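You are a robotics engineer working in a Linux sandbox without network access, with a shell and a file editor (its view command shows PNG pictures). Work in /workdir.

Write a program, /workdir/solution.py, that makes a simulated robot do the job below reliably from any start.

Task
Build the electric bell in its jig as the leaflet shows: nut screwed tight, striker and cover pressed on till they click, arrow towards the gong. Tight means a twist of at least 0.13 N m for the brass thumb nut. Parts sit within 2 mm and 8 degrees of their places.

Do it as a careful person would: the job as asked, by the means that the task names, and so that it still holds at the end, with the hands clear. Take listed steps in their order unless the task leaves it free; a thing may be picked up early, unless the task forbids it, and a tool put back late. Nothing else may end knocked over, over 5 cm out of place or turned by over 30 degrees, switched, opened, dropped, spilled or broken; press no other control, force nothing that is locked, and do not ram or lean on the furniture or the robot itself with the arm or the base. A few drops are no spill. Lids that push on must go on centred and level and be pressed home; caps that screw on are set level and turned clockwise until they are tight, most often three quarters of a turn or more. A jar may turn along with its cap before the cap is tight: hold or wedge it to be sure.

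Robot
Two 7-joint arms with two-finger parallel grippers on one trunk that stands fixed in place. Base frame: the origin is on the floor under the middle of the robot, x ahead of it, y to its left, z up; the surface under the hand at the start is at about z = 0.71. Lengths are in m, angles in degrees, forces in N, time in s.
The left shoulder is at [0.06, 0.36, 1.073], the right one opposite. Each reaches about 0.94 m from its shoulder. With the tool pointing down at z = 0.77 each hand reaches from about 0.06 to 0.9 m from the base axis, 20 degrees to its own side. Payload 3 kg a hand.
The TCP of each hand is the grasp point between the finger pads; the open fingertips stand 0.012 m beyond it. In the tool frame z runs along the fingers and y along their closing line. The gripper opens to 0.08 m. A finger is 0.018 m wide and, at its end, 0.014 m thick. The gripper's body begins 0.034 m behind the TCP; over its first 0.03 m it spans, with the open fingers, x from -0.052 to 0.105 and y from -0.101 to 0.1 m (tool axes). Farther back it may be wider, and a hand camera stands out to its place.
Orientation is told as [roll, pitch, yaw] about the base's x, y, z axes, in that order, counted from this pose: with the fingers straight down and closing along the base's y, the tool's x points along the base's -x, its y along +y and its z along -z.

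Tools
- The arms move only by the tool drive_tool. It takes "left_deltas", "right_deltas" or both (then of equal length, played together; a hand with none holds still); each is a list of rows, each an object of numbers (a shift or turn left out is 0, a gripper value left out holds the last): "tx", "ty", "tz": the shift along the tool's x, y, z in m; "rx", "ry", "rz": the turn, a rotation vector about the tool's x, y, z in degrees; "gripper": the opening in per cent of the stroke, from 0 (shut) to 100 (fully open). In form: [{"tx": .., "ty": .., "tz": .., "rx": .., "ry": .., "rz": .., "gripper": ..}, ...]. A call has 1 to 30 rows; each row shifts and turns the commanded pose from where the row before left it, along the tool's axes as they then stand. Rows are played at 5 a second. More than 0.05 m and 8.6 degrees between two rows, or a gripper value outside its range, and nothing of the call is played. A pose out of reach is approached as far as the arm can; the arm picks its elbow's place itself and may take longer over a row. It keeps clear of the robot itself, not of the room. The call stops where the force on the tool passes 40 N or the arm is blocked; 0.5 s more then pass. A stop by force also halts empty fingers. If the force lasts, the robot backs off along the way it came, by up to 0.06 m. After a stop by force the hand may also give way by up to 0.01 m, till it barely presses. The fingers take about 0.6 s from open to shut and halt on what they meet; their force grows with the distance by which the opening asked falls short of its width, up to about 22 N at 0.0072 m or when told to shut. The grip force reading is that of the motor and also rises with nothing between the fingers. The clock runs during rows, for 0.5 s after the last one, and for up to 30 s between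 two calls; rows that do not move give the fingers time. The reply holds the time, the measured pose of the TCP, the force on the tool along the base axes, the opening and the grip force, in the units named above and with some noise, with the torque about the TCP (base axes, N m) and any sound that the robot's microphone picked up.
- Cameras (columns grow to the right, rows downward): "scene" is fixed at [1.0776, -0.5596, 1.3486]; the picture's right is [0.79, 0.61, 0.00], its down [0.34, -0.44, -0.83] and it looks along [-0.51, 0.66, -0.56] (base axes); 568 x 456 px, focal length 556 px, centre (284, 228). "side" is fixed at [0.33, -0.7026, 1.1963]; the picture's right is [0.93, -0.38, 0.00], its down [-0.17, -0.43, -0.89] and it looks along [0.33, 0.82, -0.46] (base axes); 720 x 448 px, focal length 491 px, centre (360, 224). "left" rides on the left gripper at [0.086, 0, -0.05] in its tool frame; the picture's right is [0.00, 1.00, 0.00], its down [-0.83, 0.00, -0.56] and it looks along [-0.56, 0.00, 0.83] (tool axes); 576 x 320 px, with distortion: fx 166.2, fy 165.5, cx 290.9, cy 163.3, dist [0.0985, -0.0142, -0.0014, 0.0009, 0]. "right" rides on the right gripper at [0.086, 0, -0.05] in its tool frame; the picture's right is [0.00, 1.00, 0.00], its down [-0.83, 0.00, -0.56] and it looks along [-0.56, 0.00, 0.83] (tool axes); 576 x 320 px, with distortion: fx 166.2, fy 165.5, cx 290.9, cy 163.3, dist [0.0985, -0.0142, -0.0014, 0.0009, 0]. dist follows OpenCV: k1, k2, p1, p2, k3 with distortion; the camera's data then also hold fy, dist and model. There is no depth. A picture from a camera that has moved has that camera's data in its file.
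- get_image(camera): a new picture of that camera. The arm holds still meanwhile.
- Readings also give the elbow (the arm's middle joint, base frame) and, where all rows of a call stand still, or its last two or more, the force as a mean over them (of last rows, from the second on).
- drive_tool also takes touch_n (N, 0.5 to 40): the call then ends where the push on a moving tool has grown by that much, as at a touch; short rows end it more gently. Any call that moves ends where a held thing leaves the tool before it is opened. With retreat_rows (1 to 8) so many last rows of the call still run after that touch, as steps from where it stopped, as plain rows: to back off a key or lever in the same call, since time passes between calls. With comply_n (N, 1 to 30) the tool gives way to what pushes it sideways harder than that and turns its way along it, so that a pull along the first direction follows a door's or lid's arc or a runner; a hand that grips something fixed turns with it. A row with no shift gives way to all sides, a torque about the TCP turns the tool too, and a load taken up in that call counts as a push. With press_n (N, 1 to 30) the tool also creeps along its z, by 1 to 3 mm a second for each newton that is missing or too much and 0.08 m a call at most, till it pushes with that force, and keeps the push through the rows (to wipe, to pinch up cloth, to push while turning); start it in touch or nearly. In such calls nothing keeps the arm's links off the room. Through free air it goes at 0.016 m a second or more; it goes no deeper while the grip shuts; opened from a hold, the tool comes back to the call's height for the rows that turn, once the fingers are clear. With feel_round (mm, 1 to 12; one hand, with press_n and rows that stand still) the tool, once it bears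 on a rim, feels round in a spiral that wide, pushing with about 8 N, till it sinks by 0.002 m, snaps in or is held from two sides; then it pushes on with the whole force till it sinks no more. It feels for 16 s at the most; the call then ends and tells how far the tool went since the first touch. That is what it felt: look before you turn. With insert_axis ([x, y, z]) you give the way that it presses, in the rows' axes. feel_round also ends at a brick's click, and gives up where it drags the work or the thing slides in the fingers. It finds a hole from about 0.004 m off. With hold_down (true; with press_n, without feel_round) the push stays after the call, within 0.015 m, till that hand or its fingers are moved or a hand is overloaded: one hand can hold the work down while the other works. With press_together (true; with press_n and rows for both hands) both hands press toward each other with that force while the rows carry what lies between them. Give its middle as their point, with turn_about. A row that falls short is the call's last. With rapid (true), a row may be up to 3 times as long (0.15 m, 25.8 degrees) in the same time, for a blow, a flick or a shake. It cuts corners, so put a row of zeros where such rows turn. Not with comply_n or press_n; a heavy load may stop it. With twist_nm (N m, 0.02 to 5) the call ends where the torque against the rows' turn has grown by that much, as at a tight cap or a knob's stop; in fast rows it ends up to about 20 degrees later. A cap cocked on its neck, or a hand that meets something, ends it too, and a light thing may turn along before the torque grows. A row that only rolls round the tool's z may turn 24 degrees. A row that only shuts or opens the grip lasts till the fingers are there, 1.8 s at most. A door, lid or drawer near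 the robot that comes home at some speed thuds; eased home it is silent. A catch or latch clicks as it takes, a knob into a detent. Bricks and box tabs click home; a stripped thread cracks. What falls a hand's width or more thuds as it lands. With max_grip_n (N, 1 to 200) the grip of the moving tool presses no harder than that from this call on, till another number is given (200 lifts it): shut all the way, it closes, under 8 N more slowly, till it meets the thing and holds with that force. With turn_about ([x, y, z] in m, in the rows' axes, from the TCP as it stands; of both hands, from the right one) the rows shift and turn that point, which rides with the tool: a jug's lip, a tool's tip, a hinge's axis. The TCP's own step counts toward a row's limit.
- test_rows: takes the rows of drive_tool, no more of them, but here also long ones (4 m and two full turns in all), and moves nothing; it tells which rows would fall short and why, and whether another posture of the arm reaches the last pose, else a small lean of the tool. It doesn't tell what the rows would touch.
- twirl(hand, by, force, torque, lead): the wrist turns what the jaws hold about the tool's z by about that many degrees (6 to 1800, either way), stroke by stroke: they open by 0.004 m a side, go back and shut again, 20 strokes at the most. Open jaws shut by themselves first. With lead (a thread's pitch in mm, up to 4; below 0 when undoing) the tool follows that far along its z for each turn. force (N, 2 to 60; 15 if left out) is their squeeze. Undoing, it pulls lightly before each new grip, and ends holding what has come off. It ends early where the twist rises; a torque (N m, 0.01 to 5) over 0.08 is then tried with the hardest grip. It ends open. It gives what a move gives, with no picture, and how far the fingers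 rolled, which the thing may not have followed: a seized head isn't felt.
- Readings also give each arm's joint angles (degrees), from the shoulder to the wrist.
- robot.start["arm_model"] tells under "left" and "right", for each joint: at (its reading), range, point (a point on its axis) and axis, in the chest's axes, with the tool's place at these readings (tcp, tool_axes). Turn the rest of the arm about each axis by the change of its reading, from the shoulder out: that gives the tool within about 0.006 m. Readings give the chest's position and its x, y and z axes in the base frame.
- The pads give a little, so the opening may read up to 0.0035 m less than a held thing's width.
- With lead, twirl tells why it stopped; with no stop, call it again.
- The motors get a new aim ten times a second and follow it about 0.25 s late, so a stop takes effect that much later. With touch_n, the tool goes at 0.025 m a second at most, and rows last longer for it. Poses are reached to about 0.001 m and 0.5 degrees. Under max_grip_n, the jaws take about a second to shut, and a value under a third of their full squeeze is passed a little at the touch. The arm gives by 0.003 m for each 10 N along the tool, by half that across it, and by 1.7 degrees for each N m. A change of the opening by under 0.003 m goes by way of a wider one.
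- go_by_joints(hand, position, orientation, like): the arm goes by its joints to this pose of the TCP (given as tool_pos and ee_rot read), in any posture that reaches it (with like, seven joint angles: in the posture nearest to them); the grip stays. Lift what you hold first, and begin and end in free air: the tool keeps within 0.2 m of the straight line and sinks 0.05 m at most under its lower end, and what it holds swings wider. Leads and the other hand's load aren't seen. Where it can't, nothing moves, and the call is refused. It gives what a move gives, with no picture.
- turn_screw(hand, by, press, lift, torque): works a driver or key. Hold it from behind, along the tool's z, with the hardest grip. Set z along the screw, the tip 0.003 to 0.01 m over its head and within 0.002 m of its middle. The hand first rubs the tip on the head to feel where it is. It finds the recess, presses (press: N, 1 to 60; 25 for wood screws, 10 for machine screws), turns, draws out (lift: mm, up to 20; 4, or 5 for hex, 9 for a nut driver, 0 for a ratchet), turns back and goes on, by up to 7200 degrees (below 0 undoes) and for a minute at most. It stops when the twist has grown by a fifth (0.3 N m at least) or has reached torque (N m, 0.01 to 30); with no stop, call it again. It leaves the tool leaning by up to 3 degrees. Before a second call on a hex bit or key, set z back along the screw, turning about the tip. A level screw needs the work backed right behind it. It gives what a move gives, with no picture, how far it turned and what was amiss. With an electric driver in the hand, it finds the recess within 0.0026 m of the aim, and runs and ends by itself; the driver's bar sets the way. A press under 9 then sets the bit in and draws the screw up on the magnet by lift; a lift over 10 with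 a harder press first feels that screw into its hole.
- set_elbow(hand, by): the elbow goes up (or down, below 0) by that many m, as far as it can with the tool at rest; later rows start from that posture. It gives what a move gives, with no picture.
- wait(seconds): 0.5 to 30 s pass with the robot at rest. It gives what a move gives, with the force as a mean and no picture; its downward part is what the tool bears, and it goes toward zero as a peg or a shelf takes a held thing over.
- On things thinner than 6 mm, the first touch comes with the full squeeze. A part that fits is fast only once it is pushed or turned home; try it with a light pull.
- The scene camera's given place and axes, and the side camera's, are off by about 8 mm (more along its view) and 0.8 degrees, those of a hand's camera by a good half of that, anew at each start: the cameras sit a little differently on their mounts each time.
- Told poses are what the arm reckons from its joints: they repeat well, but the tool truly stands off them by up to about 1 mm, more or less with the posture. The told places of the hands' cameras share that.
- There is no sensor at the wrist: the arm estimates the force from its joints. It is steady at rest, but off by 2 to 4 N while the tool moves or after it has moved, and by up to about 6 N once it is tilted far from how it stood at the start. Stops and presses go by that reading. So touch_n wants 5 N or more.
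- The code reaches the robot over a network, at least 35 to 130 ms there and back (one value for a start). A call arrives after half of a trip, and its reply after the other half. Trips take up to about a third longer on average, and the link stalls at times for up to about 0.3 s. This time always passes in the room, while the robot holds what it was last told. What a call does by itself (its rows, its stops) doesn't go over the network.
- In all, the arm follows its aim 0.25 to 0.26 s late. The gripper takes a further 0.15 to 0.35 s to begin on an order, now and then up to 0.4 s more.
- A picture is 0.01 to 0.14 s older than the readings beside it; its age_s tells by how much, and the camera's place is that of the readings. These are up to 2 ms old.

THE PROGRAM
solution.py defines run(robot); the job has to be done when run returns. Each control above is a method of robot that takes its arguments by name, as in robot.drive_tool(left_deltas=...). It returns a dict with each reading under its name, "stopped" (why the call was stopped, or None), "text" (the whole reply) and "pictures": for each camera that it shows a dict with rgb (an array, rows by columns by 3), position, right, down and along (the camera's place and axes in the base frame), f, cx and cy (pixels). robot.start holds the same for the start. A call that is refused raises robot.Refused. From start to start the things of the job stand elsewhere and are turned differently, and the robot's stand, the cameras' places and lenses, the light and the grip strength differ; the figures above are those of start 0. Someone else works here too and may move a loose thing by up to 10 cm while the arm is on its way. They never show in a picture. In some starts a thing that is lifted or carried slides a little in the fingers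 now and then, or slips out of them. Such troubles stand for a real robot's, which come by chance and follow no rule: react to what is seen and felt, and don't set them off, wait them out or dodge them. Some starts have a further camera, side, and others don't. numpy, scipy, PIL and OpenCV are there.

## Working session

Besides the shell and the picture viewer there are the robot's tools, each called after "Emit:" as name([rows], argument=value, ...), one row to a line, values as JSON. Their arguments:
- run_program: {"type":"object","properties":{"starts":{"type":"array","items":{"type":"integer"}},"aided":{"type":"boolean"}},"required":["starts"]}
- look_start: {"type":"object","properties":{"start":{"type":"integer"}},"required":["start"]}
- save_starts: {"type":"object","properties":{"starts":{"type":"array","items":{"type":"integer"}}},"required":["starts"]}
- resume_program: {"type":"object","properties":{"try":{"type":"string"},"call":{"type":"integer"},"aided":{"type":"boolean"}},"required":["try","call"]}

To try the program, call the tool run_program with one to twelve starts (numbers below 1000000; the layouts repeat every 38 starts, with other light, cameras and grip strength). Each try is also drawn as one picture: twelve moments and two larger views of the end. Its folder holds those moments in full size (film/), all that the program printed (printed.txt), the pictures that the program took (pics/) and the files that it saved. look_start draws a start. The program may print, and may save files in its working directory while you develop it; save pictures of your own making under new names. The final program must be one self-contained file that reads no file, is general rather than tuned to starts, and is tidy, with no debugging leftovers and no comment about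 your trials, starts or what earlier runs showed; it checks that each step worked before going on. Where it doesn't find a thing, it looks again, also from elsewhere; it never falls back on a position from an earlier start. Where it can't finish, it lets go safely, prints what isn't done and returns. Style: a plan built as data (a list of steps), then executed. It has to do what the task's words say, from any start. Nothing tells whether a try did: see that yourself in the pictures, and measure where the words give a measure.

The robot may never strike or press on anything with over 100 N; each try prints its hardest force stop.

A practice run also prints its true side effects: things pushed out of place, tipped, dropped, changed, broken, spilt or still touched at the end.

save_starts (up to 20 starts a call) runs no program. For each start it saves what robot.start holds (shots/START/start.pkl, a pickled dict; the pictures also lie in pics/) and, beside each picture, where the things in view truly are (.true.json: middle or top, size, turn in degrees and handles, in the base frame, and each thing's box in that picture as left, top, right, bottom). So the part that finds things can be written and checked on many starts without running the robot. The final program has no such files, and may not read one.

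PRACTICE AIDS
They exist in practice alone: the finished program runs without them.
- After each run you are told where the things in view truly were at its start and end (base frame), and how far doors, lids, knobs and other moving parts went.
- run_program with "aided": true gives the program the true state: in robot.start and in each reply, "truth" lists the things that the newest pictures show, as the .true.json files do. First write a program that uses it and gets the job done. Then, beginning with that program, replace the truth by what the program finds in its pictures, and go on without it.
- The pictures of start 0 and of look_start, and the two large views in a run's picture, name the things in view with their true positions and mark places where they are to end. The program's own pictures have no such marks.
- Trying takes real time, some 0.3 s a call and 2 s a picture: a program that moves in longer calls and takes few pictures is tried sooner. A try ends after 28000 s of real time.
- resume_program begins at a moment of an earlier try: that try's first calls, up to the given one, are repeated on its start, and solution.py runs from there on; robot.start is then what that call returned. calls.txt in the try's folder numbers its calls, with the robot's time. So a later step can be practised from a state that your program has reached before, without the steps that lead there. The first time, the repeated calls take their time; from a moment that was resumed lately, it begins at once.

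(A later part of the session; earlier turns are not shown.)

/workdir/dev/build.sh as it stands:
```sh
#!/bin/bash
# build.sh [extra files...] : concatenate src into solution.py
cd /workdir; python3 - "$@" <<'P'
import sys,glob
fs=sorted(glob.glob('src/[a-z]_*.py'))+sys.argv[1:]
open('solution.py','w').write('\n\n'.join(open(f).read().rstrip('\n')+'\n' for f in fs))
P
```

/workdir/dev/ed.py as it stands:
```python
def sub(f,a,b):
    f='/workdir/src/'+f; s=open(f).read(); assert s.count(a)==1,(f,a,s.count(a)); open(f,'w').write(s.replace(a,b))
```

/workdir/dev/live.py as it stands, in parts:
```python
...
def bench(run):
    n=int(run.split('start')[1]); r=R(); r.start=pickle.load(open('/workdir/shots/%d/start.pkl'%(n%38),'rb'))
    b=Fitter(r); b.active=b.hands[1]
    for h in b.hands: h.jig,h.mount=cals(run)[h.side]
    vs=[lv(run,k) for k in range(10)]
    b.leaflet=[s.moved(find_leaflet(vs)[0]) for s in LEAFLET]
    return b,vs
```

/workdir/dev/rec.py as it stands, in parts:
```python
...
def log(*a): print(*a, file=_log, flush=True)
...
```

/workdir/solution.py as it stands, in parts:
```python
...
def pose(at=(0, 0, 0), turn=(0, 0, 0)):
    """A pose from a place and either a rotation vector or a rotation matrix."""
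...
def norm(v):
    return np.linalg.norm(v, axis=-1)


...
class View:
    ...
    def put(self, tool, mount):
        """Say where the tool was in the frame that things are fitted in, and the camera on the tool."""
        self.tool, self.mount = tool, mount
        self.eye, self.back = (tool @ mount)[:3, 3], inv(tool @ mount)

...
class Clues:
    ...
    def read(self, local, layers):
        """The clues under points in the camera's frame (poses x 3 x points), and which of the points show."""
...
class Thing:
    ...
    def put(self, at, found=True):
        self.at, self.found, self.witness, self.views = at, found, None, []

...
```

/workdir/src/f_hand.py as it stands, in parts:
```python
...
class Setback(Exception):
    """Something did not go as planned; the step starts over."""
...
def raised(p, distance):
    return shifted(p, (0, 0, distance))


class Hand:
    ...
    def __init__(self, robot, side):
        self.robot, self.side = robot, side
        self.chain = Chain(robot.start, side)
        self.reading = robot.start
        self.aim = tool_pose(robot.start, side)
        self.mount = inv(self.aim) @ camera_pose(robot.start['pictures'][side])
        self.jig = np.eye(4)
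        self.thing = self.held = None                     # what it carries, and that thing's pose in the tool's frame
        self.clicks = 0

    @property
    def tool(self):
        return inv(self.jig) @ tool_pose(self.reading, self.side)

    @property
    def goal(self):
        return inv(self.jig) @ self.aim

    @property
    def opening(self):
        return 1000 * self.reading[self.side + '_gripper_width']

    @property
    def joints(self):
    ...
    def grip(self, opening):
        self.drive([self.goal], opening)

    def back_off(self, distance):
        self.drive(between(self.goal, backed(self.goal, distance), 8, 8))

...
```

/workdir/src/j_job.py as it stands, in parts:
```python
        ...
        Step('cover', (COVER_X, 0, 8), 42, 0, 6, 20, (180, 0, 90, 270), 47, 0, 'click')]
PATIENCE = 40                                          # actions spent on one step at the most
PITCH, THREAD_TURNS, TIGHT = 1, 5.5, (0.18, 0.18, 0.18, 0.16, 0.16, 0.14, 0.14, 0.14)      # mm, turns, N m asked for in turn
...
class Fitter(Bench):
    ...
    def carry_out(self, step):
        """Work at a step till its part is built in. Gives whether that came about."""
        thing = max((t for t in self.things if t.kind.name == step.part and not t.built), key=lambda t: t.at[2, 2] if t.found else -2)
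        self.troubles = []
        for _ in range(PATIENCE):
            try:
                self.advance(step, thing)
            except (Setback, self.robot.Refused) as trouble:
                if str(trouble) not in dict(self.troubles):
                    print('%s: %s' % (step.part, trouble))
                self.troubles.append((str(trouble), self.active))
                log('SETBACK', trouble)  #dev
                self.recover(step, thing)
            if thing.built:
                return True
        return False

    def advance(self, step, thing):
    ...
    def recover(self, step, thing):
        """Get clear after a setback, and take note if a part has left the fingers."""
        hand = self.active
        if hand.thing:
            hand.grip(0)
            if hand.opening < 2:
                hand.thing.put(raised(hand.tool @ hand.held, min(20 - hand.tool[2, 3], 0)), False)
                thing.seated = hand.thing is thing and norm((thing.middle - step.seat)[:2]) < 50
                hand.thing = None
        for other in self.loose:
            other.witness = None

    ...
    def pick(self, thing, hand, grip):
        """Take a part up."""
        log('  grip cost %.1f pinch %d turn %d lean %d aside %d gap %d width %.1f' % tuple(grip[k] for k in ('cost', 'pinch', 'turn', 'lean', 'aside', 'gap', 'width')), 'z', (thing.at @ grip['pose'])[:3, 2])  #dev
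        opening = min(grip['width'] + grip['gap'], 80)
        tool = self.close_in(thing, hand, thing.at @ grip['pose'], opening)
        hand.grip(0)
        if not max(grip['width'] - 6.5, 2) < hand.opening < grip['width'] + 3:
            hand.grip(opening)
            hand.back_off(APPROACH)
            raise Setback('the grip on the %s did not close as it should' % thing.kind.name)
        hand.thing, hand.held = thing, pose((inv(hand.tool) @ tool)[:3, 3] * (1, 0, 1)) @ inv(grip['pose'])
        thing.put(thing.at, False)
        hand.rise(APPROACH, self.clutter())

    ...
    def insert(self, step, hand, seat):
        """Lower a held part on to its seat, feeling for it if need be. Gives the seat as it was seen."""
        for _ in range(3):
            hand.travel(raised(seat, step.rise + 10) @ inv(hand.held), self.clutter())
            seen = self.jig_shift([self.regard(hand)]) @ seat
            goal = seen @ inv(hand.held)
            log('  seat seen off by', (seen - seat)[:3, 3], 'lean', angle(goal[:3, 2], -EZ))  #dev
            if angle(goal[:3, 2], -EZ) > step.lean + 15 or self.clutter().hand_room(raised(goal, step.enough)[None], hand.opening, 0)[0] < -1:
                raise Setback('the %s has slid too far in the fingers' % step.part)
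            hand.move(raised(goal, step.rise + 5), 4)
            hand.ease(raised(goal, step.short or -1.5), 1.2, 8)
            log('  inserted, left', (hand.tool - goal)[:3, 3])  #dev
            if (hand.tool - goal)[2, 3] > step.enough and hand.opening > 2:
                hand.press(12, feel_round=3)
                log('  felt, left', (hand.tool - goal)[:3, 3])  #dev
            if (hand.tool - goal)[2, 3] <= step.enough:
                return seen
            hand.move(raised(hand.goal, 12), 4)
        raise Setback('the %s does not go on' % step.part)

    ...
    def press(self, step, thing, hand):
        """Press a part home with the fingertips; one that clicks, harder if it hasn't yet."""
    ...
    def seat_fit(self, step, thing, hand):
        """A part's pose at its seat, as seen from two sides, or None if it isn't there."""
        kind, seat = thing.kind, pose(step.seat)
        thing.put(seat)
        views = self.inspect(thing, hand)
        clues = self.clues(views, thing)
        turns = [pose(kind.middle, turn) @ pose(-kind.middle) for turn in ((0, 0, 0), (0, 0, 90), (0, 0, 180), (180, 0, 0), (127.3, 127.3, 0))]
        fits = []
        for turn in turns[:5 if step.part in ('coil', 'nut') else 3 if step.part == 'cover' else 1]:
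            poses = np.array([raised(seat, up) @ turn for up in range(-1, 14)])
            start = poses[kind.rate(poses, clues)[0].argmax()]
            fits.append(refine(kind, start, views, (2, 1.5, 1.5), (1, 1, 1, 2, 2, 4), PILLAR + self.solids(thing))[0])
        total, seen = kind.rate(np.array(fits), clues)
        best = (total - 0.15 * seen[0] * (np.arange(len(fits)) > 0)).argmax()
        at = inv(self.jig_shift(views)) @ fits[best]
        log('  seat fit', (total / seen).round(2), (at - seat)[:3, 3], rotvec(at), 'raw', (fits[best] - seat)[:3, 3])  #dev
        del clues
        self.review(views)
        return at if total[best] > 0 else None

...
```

```bash
cd /workdir/dev; python3 - <<'P'
from ed import sub
sub('f_hand.py',"""        self.clicks = 0

""","""        self.width = 0                                    # the opening with which it took hold
        self.clicks = 0

""")
sub('f_hand.py',"""    @property
    def load(self):""","""    @property
    def holds(self):
        return self.opening > self.width / 2

    @property
    def load(self):""")
sub('j_job.py',"""        self.troubles = []
        for _ in range(PATIENCE):
            try:""","""        self.troubles = []
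        for _ in range(ACTIONS):
            try:""")
sub('j_job.py',"""            if thing.built:
                return True
        return False
""","""            if thing.built or len(self.troubles) > SETBACKS:
                break
        return thing.built
""")
sub('j_job.py',"PATIENCE = 40                                          # actions spent on one step at the most","ACTIONS, SETBACKS = 60, 15                             # so many are spent on one step at the most")
sub('j_job.py','''        """Get clear after a setback, and take note if a part has left the fingers."""
        hand = self.active
        if hand.thing:
            hand.grip(0)
            if hand.opening < 2:
                hand.thing.put(raised(hand.tool @ hand.held, min(20 - hand.tool[2, 3], 0)), False)
                thing.seated = hand.thing is thing and norm((thing.middle - step.seat)[:2]) < 50
                hand.thing = None
''','''        """Take note if a part has left the fingers. Have things looked at anew; after several setbacks, all over the bench."""
        hand = self.active
        if hand.thing:
            hand.grip(0)
            if not hand.holds:
                hand.thing.put(raised(hand.tool @ hand.held, min(20 - hand.tool[2, 3], 0)), False)
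                thing.seated = hand.thing is thing and norm((thing.middle - step.seat)[:2]) < 50
                hand.thing = None
                hand.grip(hand.width + 4)
        elif len(self.troubles) % 5 == 0 and not thing.seated:
            thing.put(None, False)
''')
sub('j_job.py',"""        hand.thing, hand.held = thing, pose(""","""        hand.thing, hand.width, hand.held = thing, hand.opening, pose(""")
sub('j_job.py',"""        if hand.opening < 2:
            raise Setback('the %s has left the fingers' % kind.name)
""","""        hand.check_hold()
""")
sub('j_job.py',"""            if (hand.tool - goal)[2, 3] > step.enough and hand.opening > 2:
                hand.press(12, feel_round=3)
                log('  felt, left', (hand.tool - goal)[:3, 3])  #dev
""","""            if (hand.tool - goal)[2, 3] > step.enough and hand.holds:
                hand.press(12, feel_round=3)
                log('  felt, left', (hand.tool - goal)[:3, 3])  #dev
            hand.check_hold()
""")
sub('f_hand.py',"""    def back_off(self, distance):""","""    def check_hold(self):
        if not self.holds:
            raise Setback('the %s has left the fingers' % self.thing.kind.name)

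    def back_off(self, distance):""")
sub('j_job.py',"""            hand.grip(0)
            stroke =""","""            hand.grip(0)
            if hand.opening < 15:
                hand.grip(28)
                raise Setback('the nut is not between the fingers')
            stroke =""")
sub('j_job.py',"return at if total[best] > 0 else None","return at if total[best] > -0.1 * seen[best] else None")
P
cd ..; dev/build.sh dev/rec.py dev/wrap.py; python3 -c "import ast;ast.parse(open('solution.py').read())"; cat tab.txt | head -50
```

```text
['bell board', 'bell coil', 'bell leaflet', 'bell striker', 'black bell base', 'brass thumb nut', 'broken bobbin', 'brown scrap box', 'chrome gong', 'emergency stop knob', 'iron yoke', 'red bell cover', 'red stop button', 'started masking tape roll', 'tape strip', 'tape strip end', 'tape strip length', 'turret clamp lever', 'white gong spacer', 'wound coil']
== bell board
1 [0.485, -0.027, 0.724] [0.5, 0.2, 0.028] -90.0 0 [0.71, 0.738] 
2 [0.635, 0.073, 0.724] [0.5, 0.2, 0.028] -90.0 0 [0.71, 0.738] 
3 [0.585, 0.073, 0.724] [0.5, 0.2, 0.028] -90.0 0 [0.71, 0.738] 
7 [0.585, -0.027, 0.724] [0.5, 0.2, 0.028] -90.0 0 [0.71, 0.738] 
10 [0.535, 0.073, 0.724] [0.5, 0.2, 0.028] -90.0 0 [0.71, 0.738] 
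11 [0.635, -0.127, 0.724] [0.5, 0.2, 0.028] -90.0 0 [0.71, 0.738] 
12 [0.585, -0.127, 0.724] [0.5, 0.2, 0.028] -90.0 0 [0.71, 0.738] 
16 [0.585, -0.077, 0.724] [0.5, 0.2, 0.028] -90.0 0 [0.71, 0.738] 
17 [0.585, -0.027, 0.724] [0.5, 0.2, 0.028] -90.0 0 [0.71, 0.738] 
18 [0.485, 0.073, 0.724] [0.5, 0.2, 0.028] -90.0 0 [0.71, 0.738] 
21 [0.535, -0.027, 0.724] [0.5, 0.2, 0.028] -90.0 0 [0.71, 0.738] 
25 [0.585, -0.077, 0.724] [0.5, 0.2, 0.028] -90.0 0 [0.71, 0.738] 
26 [0.635, -0.027, 0.724] [0.5, 0.2, 0.028] -90.0 0 [0.71, 0.738] 
29 [0.535, -0.077, 0.724] [0.5, 0.2, 0.028] -90.0 0 [0.71, 0.738] 
33 [0.585, 0.073, 0.724] [0.5, 0.2, 0.028] -90.0 0 [0.71, 0.738] 
35 [0.535, -0.027, 0.724] [0.5, 0.2, 0.028] -90.0 0 [0.71, 0.738] 
36 [0.435, -0.127, 0.724] [0.5, 0.2, 0.028] -90.0 0 [0.71, 0.738] 
37 [0.635, -0.027, 0.724] [0.5, 0.2, 0.028] -90.0 0 [0.71, 0.738] 
39 [0.485, -0.027, 0.724] [0.5, 0.2, 0.028] -90.0 0 [0.71, 0.738] 
== bell coil
0 [0.438, 0.101, 0.734] [0.026, 0.024, 0.019] -102.0 0 [0.725, 0.744] 
0 [0.409, 0.191, 0.723] [0.026, 0.024, 0.019] 89.0 90 [0.706, 0.741] 
1 [0.416, -0.065, 0.734] [0.026, 0.024, 0.019] -82.0 0 [0.725, 0.744] 
1 [0.557, -0.112, 0.734] [0.026, 0.024, 0.019] 73.0 0 [0.725, 0.744] 
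2 [0.548, 0.08, 0.734] [0.026, 0.024, 0.019] 131.0 0 [0.725, 0.744] 
2 [0.689, 0.312, 0.734] [0.026, 0.024, 0.019] 24.0 0 [0.725, 0.744] 
3 [0.466, -0.023, 0.719] [0.026, 0.024, 0.019] 120.0 0 [0.71, 0.729] 
3 [0.631, 0.177, 0.734] [0.026, 0.024, 0.019] 11.0 0 [0.725, 0.744] 
4 [0.522, 0.002, 0.734] [0.026, 0.024, 0.019] 157.0 0 [0.725, 0.744] 
4 [0.358, 0.008, 0.723] [0.026, 0.024, 0.019] 83.0 90 [0.706, 0.741] 
5 [0.619, 0.107, 0.719] [0.026, 0.024, 0.019] -32.0 0 [0.71, 0.729] 
5 [0.359, 0.115, 0.723] [0.026, 0.024, 0.019] 74.0 90 [0.706, 0.741] 
6 [0.422, -0.088, 0.726] [0.026, 0.024, 0.019] -47.0 46 [0.707, 0.746] 
6 [0.445, 0.09, 0.734] [0.026, 0.024, 0.019] 16.0 0 [0.725, 0.744] 
7 [0.568, 0.088, 0.734] [0.026, 0.024, 0.019] 103.0 0 [0.725, 0.744] 
7 [0.622, 0.196, 0.734] [0.026, 0.024, 0.019] -61.0 0 [0.725, 0.744] 
8 [0.315, 0.257, 0.722] [0.026, 0.024, 0.019] -86.0 90 [0.71, 0.734] 
8 [0.529, 0.157, 0.734] [0.026, 0.024, 0.019] 83.0 0 [0.725, 0.744] 
9 [0.722, 0.193, 0.722] [0.026, 0.024, 0.019] 78.0 90 [0.71, 0.734] 
9 [0.677, -0.001, 0.734] [0.026, 0.024, 0.019] -143.0 0 [0.725, 0.744] 
10 [0.465, 0.023, 0.734] [0.026, 0.024, 0.019] 25.0 0 [0.725, 0.744] 
10 [0.614, 0.101, 0.734] [0.026, 0.024, 0.019] -10.0 0 [0.725, 0.744] 
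11 [0.54, 0.068, 0.734] [0.026, 0.024, 0.019] 11.0 0 [0.725, 0.744] 
11 [0.754, -0.121, 0.719] [0.026, 0.024, 0.019] -36.0 0 [0.71, 0.729] 
12 [0.707, 0.001, 0.719] [0.026, 0.024, 0.019] -29.0 0 [0.71, 0.729] 
12 [0.503, -0.072, 0.734] [0.026, 0.024, 0.019] 113.0 0 [0.725, 0.744] 
13 [0.365, 0.135, 0.719] [0.026, 0.024, 0.019] -47.0 0 [0.71, 0.729] 
13 [0.37, -0.158, 0.726] [0.026, 0.024, 0.019] 41.0 37 [0.708, 0.744] 
```

```bash
cd /workdir; python3 - <<'P'
import json,glob,os
import numpy as np
for n in range(38):
    T={}
    for f in glob.glob('shots/%d/pics/*.true.json'%n)+glob.glob('shots/%d/*.true.json'%n):
        d=json.load(open(f)); d=d if isinstance(d,list) else d.get('things',d)
        for t in d: T[(t['name'],tuple(t['centre']))]=t
    b=[t for t in T.values() if t['name']=='black bell base']
    if not b: print(n,'no base',len(T)); continue
    c=np.array(b[0]['centre']); o=[]
    for t in T.values():
        k=[k for k in ('yoke','bell coil','spacer','chrome gong','nut','striker','cover') if k in t['name']]
        if k:
            p=1000*(np.array(t['centre'])-c); x,y=-p[1],p[0]
            if t.get('tilt',0)>12 or x<-200 or y<-110 or y>150: o.append('%s(%d,%d)t%d'%(k[0].split()[-1],x,y,t.get('tilt',0)))
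    print(n,c[:2],' '.join(o))
P
```

```text
0 no base 16
1 [ 0.485 -0.027] yoke(169,139)t13 spacer(87,-118)t0 gong(257,-31)t26 striker(59,165)t8 cover(-137,140)t14
2 [0.635 0.073] yoke(-167,-114)t0 coil(-239,53)t0 striker(-155,114)t20
3 [0.585 0.073] coil(96,-118)t0 spacer(18,-112)t90 striker(-202,78)t8 cover(175,123)t13
4 no base 16
5 no base 16
6 no base 16
7 [ 0.585 -0.027] yoke(-204,131)t97 coil(-223,37)t0 spacer(308,-32)t90 gong(234,103)t22
8 no base 16
9 no base 16
10 [0.535 0.073] gong(256,-55)t29 nut(287,-119)t0
11 [ 0.635 -0.127] yoke(-213,123)t21 spacer(-111,141)t180 striker(-215,7)t17 cover(281,-33)t16
12 [ 0.585 -0.127] gong(278,60)t16
13 no base 16
14 no base 16
15 no base 16
16 [ 0.585 -0.077] striker(-210,47)t16
17 [ 0.585 -0.027] yoke(-214,130)t97 coil(-24,-114)t0 coil(-210,-115)t0 striker(-4,115)t23
18 [0.485 0.073] coil(-222,-5)t0 striker(-190,96)t42 cover(-23,122)t23
19 [0.585 0.023] yoke(11,-111)t32 coil(133,172)t19 coil(-249,33)t0 cover(44,125)t14
20 no base 16
21 [ 0.535 -0.027] gong(16,115)t21
22 no base 16
23 no base 16
24 no base 16
25 [ 0.585 -0.077] coil(-162,136)t90 striker(-237,40)t8
26 [ 0.635 -0.027] coil(-106,-114)t90
27 no base 16
28 no base 16
29 [ 0.535 -0.077] coil(-225,13)t0 coil(-217,123)t90
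30 [ 0.535 -0.077] yoke(-57,-118)t27 cover(-30,129)t13
31 no base 16
32 no base 16
33 [0.585 0.073] coil(-249,-50)t0 gong(272,100)t16 striker(-224,107)t0 cover(108,122)t21
34 no base 16
35 [ 0.535 -0.027] gong(230,125)t17
36 [ 0.435 -0.127] coil(-100,-122)t90 gong(274,-47)t17 striker(-207,20)t0 cover(282,122)t13
37 [ 0.635 -0.027] coil(-20,-121)t0 coil(-236,141)t90 striker(-178,24)t19 cover(104,118)t24
```

```bash
cd /workdir; python3 - <<'P'
import json,glob,os
import numpy as np
for n in [10,12,15,16,20,22,23,24,26,27,28,30,31,32,34,35,36]:
    T={}
    for f in glob.glob('shots/%d/pics/*.true.json'%n)+glob.glob('shots/%d/*.true.json'%n):
        d=json.load(open(f)); d=d if isinstance(d,list) else d.get('things',d)
        for t in d: T[(t['name'],tuple(t['centre']))]=t
    b=[t for t in T.values() if t['name']=='bell leaflet']
    c=np.array(b[0]['centre'])-(0,.485,0) if b else np.zeros(3); o=[]
    for t in T.values():
        k=[k for k in ('yoke','bell coil','spacer','chrome gong','nut','striker','cover') if k in t['name']]
        if k:
            p=1000*(np.array(t['centre'])-c); x,y=-p[1],p[0]
            o.append('%s(%d,%d)%s'%(k[0].split()[-1][:3],x,y,'t%d'%t['tilt'] if t.get('tilt',0)>10 else ''))
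    print(n,c[:2].round(2),' '.join(o))
P
```

```text
10 [0.53 0.07] yok(-193,-52) coi(48,-62) coi(-29,86) spa(280,38) gon(254,-47)t29 nut(285,-111) str(-95,130) cov(135,130)
12 [ 0.58 -0.13] yok(53,-72) coi(-129,128) coi(-56,-75) spa(212,101) gon(277,66)t16 nut(-34,81) str(-200,87) cov(147,18)
15 [0. 0.] yok(104,368)t28 coi(-172,558) coi(-29,553) spa(63,558) gon(387,538) nut(192,596) str(-106,481)t15 cov(253,521)
16 [ 0.57 -0.07] yok(-96,-77) coi(-21,104) coi(-84,147) spa(90,-85) gon(194,-74) nut(33,109) str(-203,57)t16 cov(311,-9)
20 [0. 0.] yok(14,363)t97 coi(-117,474) coi(-14,620) spa(288,454) gon(104,618) nut(226,524) str(-108,595)t28 cov(259,628)
22 [0. 0.] yok(-55,470)t28 coi(155,490) coi(102,565) spa(162,604) gon(290,522) nut(97,513) str(-158,722)t26 cov(280,648)
23 [0.52 0.07] yok(-60,92) coi(142,92) coi(67,-103) spa(207,97) gon(186,-10) nut(172,143) str(-188,60)t23 cov(270,42)t19
24 [0. 0.] yok(-196,621) coi(-279,367) coi(-322,367) spa(211,508) gon(44,379)t30 nut(-124,361) str(-74,579) cov(189,434)t18
26 [ 0.63 -0.03] yok(-26,98) coi(-107,-112)t90 coi(-156,124) spa(244,72) gon(278,-13) nut(302,-77) str(-149,29) cov(132,96)
27 [0. 0.] yok(-48,548)t31 coi(-102,530) coi(-21,355) spa(208,341) gon(246,464)t19 nut(152,555) str(-189,536)t21 cov(39,565)t12
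28 [0. 0.] yok(-171,360) coi(51,308)t90 coi(-212,463) spa(81,365) gon(307,449) nut(-29,564) str(-189,556) cov(285,557)t13
30 [ 0.52 -0.07] yok(-53,-99)t27 coi(-121,149) coi(129,46) spa(216,-69) gon(311,-33) nut(145,92) str(-152,66) cov(-25,148)t13
31 [0. 0.] yok(-295,625)t89 coi(-257,485) coi(-84,628) spa(29,466) gon(146,424)t24 nut(83,674) str(-17,635)t21 cov(163,659)t16
32 [0.52 0.02] yok(-249,45) coi(-31,96) coi(-109,-73) spa(111,-99) gon(244,11) nut(311,-5) str(-132,9) cov(49,150)t14
34 [0. 0.] yok(-15,526) coi(-130,309)t90 coi(-221,377) spa(32,552) gon(289,529)t18 nut(335,462) str(-153,495) cov(109,564)t17
35 [0. 0.] yok(-45,672) coi(-130,438) coi(-37,437) spa(130,613) gon(257,660)t17 nut(349,490) str(-168,673) cov(214,457)
36 [0. 0.] yok(281,351) coi(27,313)t90 coi(-3,439) spa(337,433) gon(401,387)t17 nut(96,531) str(-80,455) cov(409,557)t13
```

Emit:
run_program(starts=[3,9,14,25,26,30,36,11], aided=true)

```text
start 3: the program ran to its end; ended at 954 s after 409 calls; force stops 0; side effects: none; picture: runs/017_start3/film.png
truly, at the start (base frame, m): iron yoke middle [0.493, 0.171, 0.739], turned 104.0 degrees; bell coil middle [0.466, -0.023, 0.719], turned 120.0 degrees; bell coil middle [0.631, 0.177, 0.734], turned 11.0 degrees; white gong spacer middle [0.472, 0.054, 0.718], turned -86.0 degrees; chrome gong middle [0.716, 0.139, 0.718], turned -136.0 degrees; brass thumb nut middle [0.638, -0.23, 0.717], turned -151.0 degrees; bell striker middle [0.663, 0.275, 0.731], turned -53.0 degrees; red bell cover middle [0.708, -0.102, 0.743], turned 133.0 degrees; black bell base middle [0.585, 0.073, 0.747], turned -90.0 degrees; bell board middle [0.585, 0.073, 0.724], turned -90.0 degrees; bell leaflet middle [0.591, 0.554, 0.843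], turned -90.0 degrees; wound coil middle [0.948, -0.026, 0.937], turned -90.0 degrees; wound coil middle [0.948, 0.074, 0.937], turned -90.0 degrees; wound coil middle [0.948, -0.126, 0.937], turned -90.0 degrees; started masking tape roll middle [0.778, -0.065, 0.714], turned -89.0 degrees; wound coil middle [0.948, 0.174, 0.937], turned -90.0 degrees
truly, at the end (base frame, m): iron yoke middle [0.585, 0.102, 0.747], turned 90.0 degrees; bell coil middle [0.6, 0.102, 0.75], turned -91.0 degrees; bell coil middle [0.57, 0.102, 0.75], turned 90.0 degrees; white gong spacer middle [0.585, 0.037, 0.742], turned -110.0 degrees; chrome gong middle [0.585, 0.037, 0.744], turned 138.0 degrees; brass thumb nut middle [0.585, 0.037, 0.759], turned -133.0 degrees; bell striker middle [0.585, 0.095, 0.764], turned -90.0 degrees; red bell cover middle [0.585, 0.112, 0.757], turned -90.0 degrees; taped coil middle [0.23, 0.86, 0.757], turned -43.0 degrees; taped coil middle [0.185, 0.855, 0.757], turned 57.0 degrees; taped coil middle [0.14, 0.86, 0.757], turned 18.0 degrees; taped coil middle [0.205, 0.895, 0.757], turned -36.0 degrees; taped coil middle [0.09, 0.85, 0.757], turned -80.0 degrees
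truly, parts that move: tape strip length turns from 0 (shut) to 110 (open) degrees: -0.1 at the start, -0.1 to -0.1 on the way, -0.1 at the end; tape strip length turns from 0 (shut) to 110 (open) degrees: -0.1 at the start, -0.1 to -0.1 on the way, -0.1 at the end; tape strip length turns from 0 (shut) to 110 (open) degrees: -0.1 at the start, -0.1 to -0.1 on the way, -0.1 at the end; tape strip length turns from 0 (shut) to 110 (open) degrees: -0.1 at the start, -0.1 to -0.1 on the way, -0.1 at the end; tape strip length turns from 0 (shut) to 110 (open) degrees: -0.1 at the start, -0.1 to -0.1 on the way, -0.1 at the end; tape strip length turns from 0 (shut) to 110 (open) degrees: 0.1 at the start, 0.1 to 0.1 on the way, 0.1 at the end; tape strip length turns from 0 (shut) to 110 (open) degrees: -0.1 at the start, -0.1 to -0.1 on the way, -0.1 at the end; tape strip length turns from 0 (shut) to 110 (open) degrees: -0.1 at the start, -0.1 to -0.1 on the way, -0.1 at the end
gong: stopped in row 6 (left hand): the held thing left the tool; the commanded pose is now the measured one
The bell is built.
real 1804 cpu 230 MB 304

start 9: the program ran to its end; ended at 2427 s after 887 calls; force stops 0; side effects: none; picture: runs/017_start9/film.png
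truly, at the start (base frame, m): iron yoke middle [0.671, -0.06, 0.739], turned 162.0 degrees; bell coil middle [0.722, 0.193, 0.722], turned 78.0 degrees; bell coil middle [0.677, -0.001, 0.734], turned -143.0 degrees; white gong spacer middle [0.571, 0.131, 0.734], turned 17.0 degrees; chrome gong middle [0.62, -0.273, 0.718], turned 13.0 degrees; brass thumb nut middle [0.714, 0.057, 0.717], turned 151.0 degrees; bell striker middle [0.555, 0.244, 0.731], turned -169.0 degrees; red bell cover middle [0.51, -0.234, 0.744], turned 106.0 degrees; bell leaflet middle [0.571, 0.502, 0.843], turned -88.0 degrees; wound coil middle [0.948, 0.224, 0.937], turned -90.0 degrees; brown scrap box middle [0.853, 0.406, 0.78], turned -86.0 degrees; turret clamp lever middle [0.972, 0.32, 0.914], turned to -0.0 degrees (shut 0.0, open 55.0); broken bobbin middle [0.8, 0.37, 0.723], turned -90.0 degrees; wound coil middle [0.948, 0.124, 0.937], turned -90.0 degrees; red stop button middle [0.991, 0.42, 0.933], slid to -0.0 (shut 0.0, open 0.004); emergency stop knob middle [0.96, 0.504, 0.946], slid to 0.0 (shut 0.0, open 0.007)
truly, at the end (base frame, m): iron yoke middle [0.578, -0.202, 0.73], turned -105.0 degrees; bell coil middle [0.577, 0.045, 0.747], turned -94.0 degrees; bell coil middle [0.602, 0.051, 0.748], turned -90.0 degrees; white gong spacer middle [0.571, 0.131, 0.734], turned 17.0 degrees; chrome gong middle [0.62, -0.273, 0.718], turned 13.0 degrees; brass thumb nut middle [0.714, 0.057, 0.717], turned 151.0 degrees; bell striker middle [0.555, 0.244, 0.731], turned -169.0 degrees; red bell cover middle [0.51, -0.235, 0.744], turned 106.0 degrees; taped coil middle [0.185, 0.805, 0.757], turned 57.0 degrees; taped coil middle [0.14, 0.81, 0.757], turned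 18.0 degrees; taped coil middle [0.09, 0.8, 0.757], turned -80.0 degrees; taped coil middle [0.16, 0.85, 0.757], turned -73.0 degrees; taped coil middle [0.105, 0.845, 0.757], turned -56.0 degrees
truly, parts that move: turret clamp lever turns from 0 (shut) to 55 (open) degrees: -0 at the start, -0 to -0 on the way, -0 at the end; red stop button slides from 0 (shut) to 4 (open) mm: -0 at the start, -0 to -0 on the way, -0 at the end; emergency stop knob slides from 0 (shut) to 7 (open) mm: 0 at the start, 0 to 0 on the way, 0 at the end; tape strip length turns from 0 (shut) to 110 (open) degrees: -0.1 at the start, -0.1 to -0.1 on the way, -0.1 at the end; tape strip length turns from 0 (shut) to 110 (open) degrees: -0.1 at the start, -0.1 to -0.1 on the way, -0.1 at the end; tape strip length turns from 0 (shut) to 110 (open) degrees: -0.1 at the start, -0.1 to -0.1 on the way, -0.1 at the end; tape strip length turns from 0 (shut) to 110 (open) degrees: -0.1 at the start, -0.1 to -0.1 on the way, -0.1 at the end; tape strip length turns from 0 (shut) to 110 (open) degrees: -0.1 at the start, -0.1 to -0.1 on the way, -0.1 at the end
coil: the coil is not in its seat
coil: the fingers met something on their way to the coil
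coil: the coil is not in its seat
coil: the coil was not found
Not done: coil, spacer, gong, nut, striker, cover
real 3687 cpu 812 MB 323

start 14: the program ran to its end; ended at 1011 s after 441 calls; force stops 0; side effects: none; picture: runs/017_start14/film.png
truly, at the start (base frame, m): iron yoke middle [0.684, -0.163, 0.739], turned -47.0 degrees; bell coil middle [0.711, -0.036, 0.723], turned 177.0 degrees; bell coil middle [0.513, -0.118, 0.734], turned 128.0 degrees; white gong spacer middle [0.706, -0.286, 0.719], turned -163.0 degrees; chrome gong middle [0.725, -0.097, 0.718], turned 6.0 degrees; brass thumb nut middle [0.466, 0.058, 0.717], turned -82.0 degrees; bell striker middle [0.707, 0.188, 0.724], turned 30.0 degrees; red bell cover middle [0.601, -0.159, 0.748], turned -70.0 degrees; tape strip middle [0.857, -0.225, 0.8], turned -85.0 degrees; tape strip middle [0.858, -0.203, 0.8], turned -85.0 degrees; bell leaflet middle [0.577, 0.468, 0.843], turned -90.0 degrees; tape strip length middle [0.87, -0.224, 0.8], turned to -0.1 degrees (shut 0.0, open 110.0); tape strip length middle [0.87, -0.202, 0.8], turned to -0.1 degrees (shut 0.0, open 110.0); wound coil middle [0.948, -0.226, 0.937], turned -90.0 degrees; tape strip length middle [0.882, -0.223, 0.8], turned to 0.1 degrees (shut 0.0, open 110.0); tape strip middle [0.86, -0.129, 0.8], turned -87.0 degrees
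truly, at the end (base frame, m): iron yoke middle [0.585, 0.003, 0.747], turned 90.0 degrees; bell coil middle [0.6, 0.003, 0.75], turned 90.0 degrees; white gong spacer middle [0.586, -0.062, 0.742], turned -2.0 degrees; chrome gong middle [0.586, -0.062, 0.744], turned 129.0 degrees; brass thumb nut middle [0.586, -0.063, 0.759], turned -120.0 degrees; bell striker middle [0.585, -0.005, 0.764], turned -90.0 degrees; red bell cover middle [0.586, 0.012, 0.757], turned -90.0 degrees; taped coil middle [0.14, 0.76, 0.757], turned 18.0 degrees; taped coil middle [0.09, 0.75, 0.757], turned -80.0 degrees; taped coil middle [0.105, 0.795, 0.757], turned -56.0 degrees
truly, parts that move: tape strip length turns from 0 (shut) to 110 (open) degrees: -0.1 at the start, -0.1 to -0.1 on the way, -0.1 at the end; tape strip length turns from 0 (shut) to 110 (open) degrees: -0.1 at the start, -0.1 to -0.1 on the way, -0.1 at the end; tape strip length turns from 0 (shut) to 110 (open) degrees: 0.1 at the start, 0.1 to 0.1 on the way, 0.1 at the end; tape strip length turns from 0 (shut) to 110 (open) degrees: 0.1 at the start, 0.1 to 0.1 on the way, 0.1 at the end; tape strip length turns from 0 (shut) to 110 (open) degrees: -0.1 at the start, -0.1 to -0.1 on the way, -0.1 at the end; tape strip length turns from 0 (shut) to 110 (open) degrees: -0.1 at the start, -0.1 to -0.1 on the way, -0.1 at the end; tape strip length turns from 0 (shut) to 110 (open) degrees: -0.1 at the start, -0.1 to -0.1 on the way, -0.1 at the end; tape strip length turns from 0 (shut) to 110 (open) degrees: 0 at the start, 0 to 0 on the way, 0 at the end
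coil: stopped in row 2 (right hand): the held thing left the tool; the commanded pose is now the measured one
striker: stopped in row 2 (right hand): the held thing left the tool; the commanded pose is now the measured one
striker: the fingers met something on their way to the striker
The bell is built.
real 1881 cpu 238 MB 302

start 25: the program ran to its end; ended at 1010 s after 448 calls; force stops 0; side effects: none; picture: runs/017_start25/film.png
truly, at the start (base frame, m): iron yoke middle [0.502, 0.063, 0.739], turned -90.0 degrees; bell coil middle [0.721, 0.085, 0.723], turned -95.0 degrees; bell coil middle [0.494, 0.116, 0.734], turned 38.0 degrees; white gong spacer middle [0.614, -0.253, 0.734], turned 76.0 degrees; chrome gong middle [0.674, -0.375, 0.718], turned -60.0 degrees; brass thumb nut middle [0.569, -0.212, 0.732], turned 42.0 degrees; bell striker middle [0.625, 0.16, 0.731], turned -12.0 degrees; red bell cover middle [0.534, -0.37, 0.733], turned 83.0 degrees; bell leaflet middle [0.575, 0.418, 0.843], turned -90.0 degrees; tape strip middle [0.857, -0.275, 0.8], turned -85.0 degrees; tape strip middle [0.858, -0.253, 0.8], turned -85.0 degrees; black bell base middle [0.585, -0.077, 0.747], turned -90.0 degrees; started masking tape roll middle [0.776, -0.216, 0.714], turned -90.0 degrees; bell board middle [0.585, -0.077, 0.724], turned -90.0 degrees; tape strip length middle [0.87, -0.274, 0.8], turned to -0.1 degrees (shut 0.0, open 110.0); tape strip length middle [0.87, -0.252, 0.8], turned to -0.1 degrees (shut 0.0, open 110.0)
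truly, at the end (base frame, m): iron yoke middle [0.585, -0.048, 0.747], turned -90.0 degrees; bell coil middle [0.57, -0.048, 0.75], turned -88.0 degrees; bell coil middle [0.599, -0.048, 0.75], turned 90.0 degrees; white gong spacer middle [0.585, -0.113, 0.742], turned 62.0 degrees; chrome gong middle [0.585, -0.112, 0.744], turned -52.0 degrees; brass thumb nut middle [0.585, -0.113, 0.759], turned -5.0 degrees; bell striker middle [0.585, -0.055, 0.764], turned -90.0 degrees; red bell cover middle [0.585, -0.038, 0.757], turned -90.0 degrees; taped coil middle [0.23, 0.71, 0.757], turned -43.0 degrees; taped coil middle [0.185, 0.705, 0.757], turned 57.0 degrees; taped coil middle [0.205, 0.745, 0.757], turned -36.0 degrees; taped coil middle [0.14, 0.71, 0.757], turned 18.0 degrees; taped coil middle [0.16, 0.75, 0.757], turned -73.0 degrees; taped coil middle [0.09, 0.7, 0.757], turned -80.0 degrees; taped coil middle [0.105, 0.745, 0.757], turned -56.0 degrees; taped coil middle [0.13, 0.79, 0.757], turned 41.0 degrees
truly, parts that move: tape strip length turns from 0 (shut) to 110 (open) degrees: -0.1 at the start, -0.1 to -0.1 on the way, -0.1 at the end; tape strip length turns from 0 (shut) to 110 (open) degrees: -0.1 at the start, -0.1 to -0.1 on the way, -0.1 at the end; tape strip length turns from 0 (shut) to 110 (open) degrees: 0.1 at the start, 0.1 to 0.1 on the way, 0.1 at the end; tape strip length turns from 0 (shut) to 110 (open) degrees: 0.1 at the start, 0.1 to 0.1 on the way, 0.1 at the end; tape strip length turns from 0 (shut) to 110 (open) degrees: -0.1 at the start, -0.1 to 0.1 on the way, -0.1 at the end; tape strip end turns from 0 (shut) to 110 (open) degrees: -0 at the start, -0 to -0 on the way, -0 at the end; tape strip end turns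 from 0 (shut) to 110 (open) degrees: -0 at the start, -0 to -0 on the way, -0 at the end; tape strip end turns from 0 (shut) to 110 (open) degrees: -0 at the start, -0 to -0 on the way, -0 at the end
coil: the coil has left the fingers
coil: the coil is not in its seat
gong: stopped in row 2 (right hand): the held thing left the tool; the commanded pose is now the measured one
The bell is built.
real 1925 cpu 251 MB 309

start 26: the program ran to its end; ended at 1093 s after 469 calls; force stops 0; side effects: none; picture: runs/017_start26/film.png
truly, at the start (base frame, m): iron yoke middle [0.732, -0.002, 0.739], turned -141.0 degrees; bell coil middle [0.52, 0.079, 0.722], turned -112.0 degrees; bell coil middle [0.757, 0.128, 0.719], turned -137.0 degrees; white gong spacer middle [0.706, -0.273, 0.734], turned 61.0 degrees; chrome gong middle [0.62, -0.307, 0.718], turned 86.0 degrees; brass thumb nut middle [0.555, -0.331, 0.717], turned 99.0 degrees; bell striker middle [0.662, 0.121, 0.731], turned 154.0 degrees; red bell cover middle [0.73, -0.161, 0.748], turned 74.0 degrees; bell leaflet middle [0.633, 0.456, 0.843], turned -91.0 degrees; started masking tape roll middle [0.826, -0.166, 0.714], turned -90.0 degrees; black bell base middle [0.635, -0.027, 0.747], turned -90.0 degrees; wound coil middle [0.998, -0.226, 0.937], turned -90.0 degrees; bell board middle [0.635, -0.027, 0.724], turned -90.0 degrees; wound coil middle [0.998, -0.326, 0.937], turned -90.0 degrees; wound coil middle [0.998, -0.126, 0.937], turned -90.0 degrees; wound coil middle [0.998, 0.174, 0.937], turned -90.0 degrees
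truly, at the end (base frame, m): iron yoke middle [0.635, 0.002, 0.747], turned -90.0 degrees; bell coil middle [0.62, 0.003, 0.75], turned 90.0 degrees; bell coil middle [0.65, 0.003, 0.75], turned 90.0 degrees; white gong spacer middle [0.636, -0.062, 0.742], turned 23.0 degrees; chrome gong middle [0.636, -0.062, 0.744], turned 99.0 degrees; brass thumb nut middle [0.636, -0.062, 0.759], turned 101.0 degrees; bell striker middle [0.636, -0.004, 0.764], turned -90.0 degrees; red bell cover middle [0.636, 0.013, 0.757], turned -90.0 degrees
truly, parts that move: tape strip end turns from 0 (shut) to 110 (open) degrees: -0 at the start, -0 to -0 on the way, -0 at the end; tape strip end turns from 0 (shut) to 110 (open) degrees: -0 at the start, -0 to -0 on the way, -0 at the end; tape strip end turns from 0 (shut) to 110 (open) degrees: -0 at the start, -0 to -0 on the way, -0 at the end; tape strip end turns from 0 (shut) to 110 (open) degrees: -0 at the start, -0 to -0 on the way, -0 at the end; tape strip end turns from 0 (shut) to 110 (open) degrees: -0 at the start, -0 to -0 on the way, -0 at the end; tape strip end turns from 0 (shut) to 110 (open) degrees: -0 at the start, -0 to -0 on the way, -0 at the end; tape strip length turns from 0 (shut) to 110 (open) degrees: -0.1 at the start, -0.1 to -0.1 on the way, -0.1 at the end; tape strip length turns from 0 (shut) to 110 (open) degrees: -0.1 at the start, -0.1 to -0.1 on the way, -0.1 at the end
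yoke: the yoke is not in its seat
yoke: the yoke was not found
The bell is built.
real 2028 cpu 287 MB 319

start 30: the program ran to its end; ended at 766 s after 347 calls; force stops 0; side effects: none; picture: runs/017_start30/film.png
truly, at the start (base frame, m): iron yoke middle [0.417, -0.019, 0.732], turned -46.0 degrees; bell coil middle [0.665, 0.049, 0.719], turned -75.0 degrees; bell coil middle [0.563, -0.201, 0.734], turned -60.0 degrees; white gong spacer middle [0.447, -0.289, 0.734], turned -125.0 degrees; chrome gong middle [0.483, -0.383, 0.718], turned -24.0 degrees; brass thumb nut middle [0.609, -0.217, 0.732], turned -79.0 degrees; bell striker middle [0.583, 0.08, 0.731], turned 124.0 degrees; red bell cover middle [0.664, -0.047, 0.743], turned 56.0 degrees; tape strip middle [0.808, -0.253, 0.8], turned -85.0 degrees; started masking tape roll middle [0.726, -0.216, 0.714], turned -90.0 degrees; wound coil middle [0.898, -0.376, 0.937], turned -90.0 degrees; wound coil middle [0.898, -0.276, 0.937], turned -90.0 degrees; wound coil middle [0.898, 0.124, 0.937], turned -90.0 degrees; tape strip length middle [0.867, -0.27, 0.8], turned to 0.0 degrees (shut 0.0, open 110.0); bell leaflet middle [0.516, 0.413, 0.843], turned -89.0 degrees; black bell base middle [0.535, -0.077, 0.747], turned -90.0 degrees
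truly, at the end (base frame, m): iron yoke middle [0.535, -0.048, 0.747], turned 90.0 degrees; bell coil middle [0.55, -0.048, 0.75], turned -89.0 degrees; white gong spacer middle [0.535, -0.113, 0.742], turned -35.0 degrees; chrome gong middle [0.535, -0.113, 0.744], turned 46.0 degrees; brass thumb nut middle [0.535, -0.113, 0.759], turned -76.0 degrees; bell striker middle [0.535, -0.055, 0.764], turned -90.0 degrees; red bell cover middle [0.535, -0.038, 0.757], turned -90.0 degrees; taped coil middle [0.18, 0.71, 0.757], turned -43.0 degrees; taped coil middle [0.135, 0.705, 0.757], turned 57.0 degrees; taped coil middle [0.155, 0.745, 0.757], turned -36.0 degrees; taped coil middle [0.09, 0.71, 0.757], turned 18.0 degrees; taped coil middle [0.11, 0.75, 0.757], turned -73.0 degrees; taped coil middle [0.04, 0.7, 0.757], turned -80.0 degrees; taped coil middle [0.055, 0.745, 0.757], turned -56.0 degrees; taped coil middle [0.08, 0.79, 0.757], turned 41.0 degrees
truly, parts that move: tape strip length turns from 0 (shut) to 110 (open) degrees: 0 at the start, -0.1 to 0 on the way, -0.1 at the end; tape strip end turns from 0 (shut) to 110 (open) degrees: -0 at the start, -0 to -0 on the way, -0 at the end; tape strip end turns from 0 (shut) to 110 (open) degrees: -0 at the start, -0 to -0 on the way, -0 at the end; tape strip length turns from 0 (shut) to 110 (open) degrees: -0.1 at the start, -0.1 to -0.1 on the way, -0.1 at the end; tape strip length turns from 0 (shut) to 110 (open) degrees: -0.1 at the start, -0.1 to -0.1 on the way, -0.1 at the end; tape strip end turns from 0 (shut) to 110 (open) degrees: 0 at the start, 0 to 0 on the way, 0 at the end; tape strip end turns from 0 (shut) to 110 (open) degrees: 0 at the start, 0 to 0 on the way, -0 at the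 end; tape strip length turns from 0 (shut) to 110 (open) degrees: -0.1 at the start, -0.1 to -0.1 on the way, -0.1 at the end
The bell is built.
real 1527 cpu 184 MB 309

start 36: the program ran to its end; ended at 849 s after 378 calls; force stops 0; side effects: none; picture: runs/017_start36/film.png
truly, at the start (base frame, m): iron yoke middle [0.351, -0.281, 0.739], turned -137.0 degrees; bell coil middle [0.313, -0.027, 0.723], turned -113.0 degrees; bell coil middle [0.439, 0.003, 0.734], turned -170.0 degrees; white gong spacer middle [0.433, -0.337, 0.734], turned 149.0 degrees; chrome gong middle [0.387, -0.401, 0.726], turned -180.0 degrees; brass thumb nut middle [0.531, -0.096, 0.732], turned 29.0 degrees; bell striker middle [0.455, 0.08, 0.738], turned 27.0 degrees; red bell cover middle [0.557, -0.409, 0.741], turned -118.0 degrees; wound coil middle [0.798, 0.074, 0.937], turned -90.0 degrees; wound coil middle [0.798, -0.026, 0.937], turned -90.0 degrees; black bell base middle [0.435, -0.127, 0.747], turned -90.0 degrees; tape strip middle [0.707, -0.325, 0.8], turned -85.0 degrees; bell board middle [0.435, -0.127, 0.724], turned -90.0 degrees; wound coil middle [0.798, -0.426, 0.937], turned -90.0 degrees; tape strip length middle [0.72, -0.324, 0.8], turned to -0.1 degrees (shut 0.0, open 110.0); tape strip middle [0.708, -0.303, 0.8], turned -85.0 degrees
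truly, at the end (base frame, m): iron yoke middle [0.435, -0.098, 0.747], turned -90.0 degrees; bell coil middle [0.42, -0.098, 0.75], turned -90.0 degrees; bell coil middle [0.45, -0.098, 0.75], turned 90.0 degrees; white gong spacer middle [0.435, -0.162, 0.742], turned -3.0 degrees; chrome gong middle [0.435, -0.162, 0.744], turned 44.0 degrees; brass thumb nut middle [0.435, -0.163, 0.759], turned -96.0 degrees; bell striker middle [0.435, -0.105, 0.764], turned -90.0 degrees; red bell cover middle [0.435, -0.088, 0.757], turned -90.0 degrees; taped coil middle [0.08, 0.66, 0.757], turned -43.0 degrees; taped coil middle [0.055, 0.695, 0.757], turned -36.0 degrees; taped coil middle [0.035, 0.655, 0.757], turned 57.0 degrees; taped coil middle [-0.01, 0.66, 0.757], turned 18.0 degrees; bell leaflet middle [0.42, 0.353, 0.843], turned -92.0 degrees; black rag middle [0.338, 0.879, 0.753], its own corners [[0.207, 0.981, 0.746], [0.247, 0.783, 0.751], [0.472, 0.742, 0.746], [0.434, 0.974, 0.746]], 71% lying open
truly, parts that move: tape strip length turns from 0 (shut) to 110 (open) degrees: -0.1 at the start, -0.1 to -0.1 on the way, -0.1 at the end; tape strip length turns from 0 (shut) to 110 (open) degrees: -0.1 at the start, -0.1 to -0.1 on the way, -0.1 at the end; tape strip length turns from 0 (shut) to 110 (open) degrees: 0.1 at the start, 0.1 to 0.1 on the way, 0.1 at the end; tape strip length turns from 0 (shut) to 110 (open) degrees: -0.1 at the start, -0.1 to -0.1 on the way, -0.1 at the end; tape strip length turns from 0 (shut) to 110 (open) degrees: 0 at the start, 0 to 0 on the way, 0 at the end; tape strip length turns from 0 (shut) to 110 (open) degrees: -0.1 at the start, -0.1 to -0.1 on the way, -0.1 at the end; tape strip length turns from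 0 (shut) to 110 (open) degrees: -0.1 at the start, -0.1 to -0.1 on the way, -0.1 at the end; tape strip length turns from 0 (shut) to 110 (open) degrees: -0.1 at the start, -0.1 to -0.1 on the way, -0.1 at the end
gong: stopped in row 7 (right hand): the held thing left the tool; the commanded pose is now the measured one
The bell is built.
real 1625 cpu 201 MB 308

start 11: the program ran to its end; ended at 1040 s after 456 calls; force stops 0; side effects: none; picture: runs/017_start11/film.png
truly, at the start (base frame, m): iron yoke middle [0.758, 0.086, 0.732], turned -121.0 degrees; bell coil middle [0.54, 0.068, 0.734], turned 11.0 degrees; bell coil middle [0.754, -0.121, 0.719], turned -36.0 degrees; white gong spacer middle [0.776, -0.016, 0.719], turned 167.0 degrees; chrome gong middle [0.545, -0.203, 0.733], turned 90.0 degrees; brass thumb nut middle [0.748, -0.066, 0.717], turned -114.0 degrees; bell striker middle [0.642, 0.088, 0.736], turned -75.0 degrees; red bell cover middle [0.602, -0.408, 0.742], turned -11.0 degrees; bell leaflet middle [0.624, 0.362, 0.843], turned -89.0 degrees; black bell base middle [0.635, -0.127, 0.747], turned -90.0 degrees; bell board middle [0.635, -0.127, 0.724], turned -90.0 degrees; started masking tape roll middle [0.826, -0.266, 0.714], turned -90.0 degrees; broken bobbin middle [0.85, 0.22, 0.723], turned -90.0 degrees; brown scrap box middle [0.903, 0.256, 0.78], turned -86.0 degrees; tape strip middle [0.907, -0.325, 0.8], turned -85.0 degrees; tape strip middle [0.908, -0.303, 0.8], turned -85.0 degrees
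truly, at the end (base frame, m): iron yoke middle [0.635, -0.097, 0.747], turned 90.0 degrees; bell coil middle [0.65, -0.097, 0.75], turned 92.0 degrees; bell coil middle [0.619, -0.097, 0.75], turned -90.0 degrees; white gong spacer middle [0.635, -0.163, 0.742], turned -161.0 degrees; chrome gong middle [0.635, -0.162, 0.744], turned 126.0 degrees; brass thumb nut middle [0.635, -0.163, 0.759], turned -127.0 degrees; bell striker middle [0.635, -0.105, 0.764], turned -90.0 degrees; red bell cover middle [0.635, -0.088, 0.757], turned -90.0 degrees; taped coil middle [0.19, 0.66, 0.757], turned 18.0 degrees; taped coil middle [0.14, 0.65, 0.757], turned -80.0 degrees; taped coil middle [0.155, 0.695, 0.757], turned -56.0 degrees
truly, parts that move: tape strip length turns from 0 (shut) to 110 (open) degrees: -0.1 at the start, -0.1 to -0.1 on the way, -0.1 at the end; tape strip length turns from 0 (shut) to 110 (open) degrees: 0.1 at the start, 0.1 to 0.1 on the way, 0.1 at the end; tape strip length turns from 0 (shut) to 110 (open) degrees: -0.1 at the start, -0.1 to -0.1 on the way, -0.1 at the end; tape strip length turns from 0 (shut) to 110 (open) degrees: -0.1 at the start, -0.1 to -0.1 on the way, -0.1 at the end; tape strip length turns from 0 (shut) to 110 (open) degrees: 0.1 at the start, 0.1 to 0.1 on the way, 0.1 at the end; tape strip end turns from 0 (shut) to 110 (open) degrees: -0 at the start, -0 to -0 on the way, -0 at the end; tape strip length turns from 0 (shut) to 110 (open) degrees: -0.1 at the start, -0.1 to -0.1 on the way, -0.1 at the end; tape strip length turns from 0 (shut) to 110 (open) degrees: -0.1 at the start, -0.1 to -0.1 on the way, -0.1 at the end
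yoke: the yoke is not in its seat
coil: the coil is not where it was
The bell is built.
real 1948 cpu 271 MB 303
```

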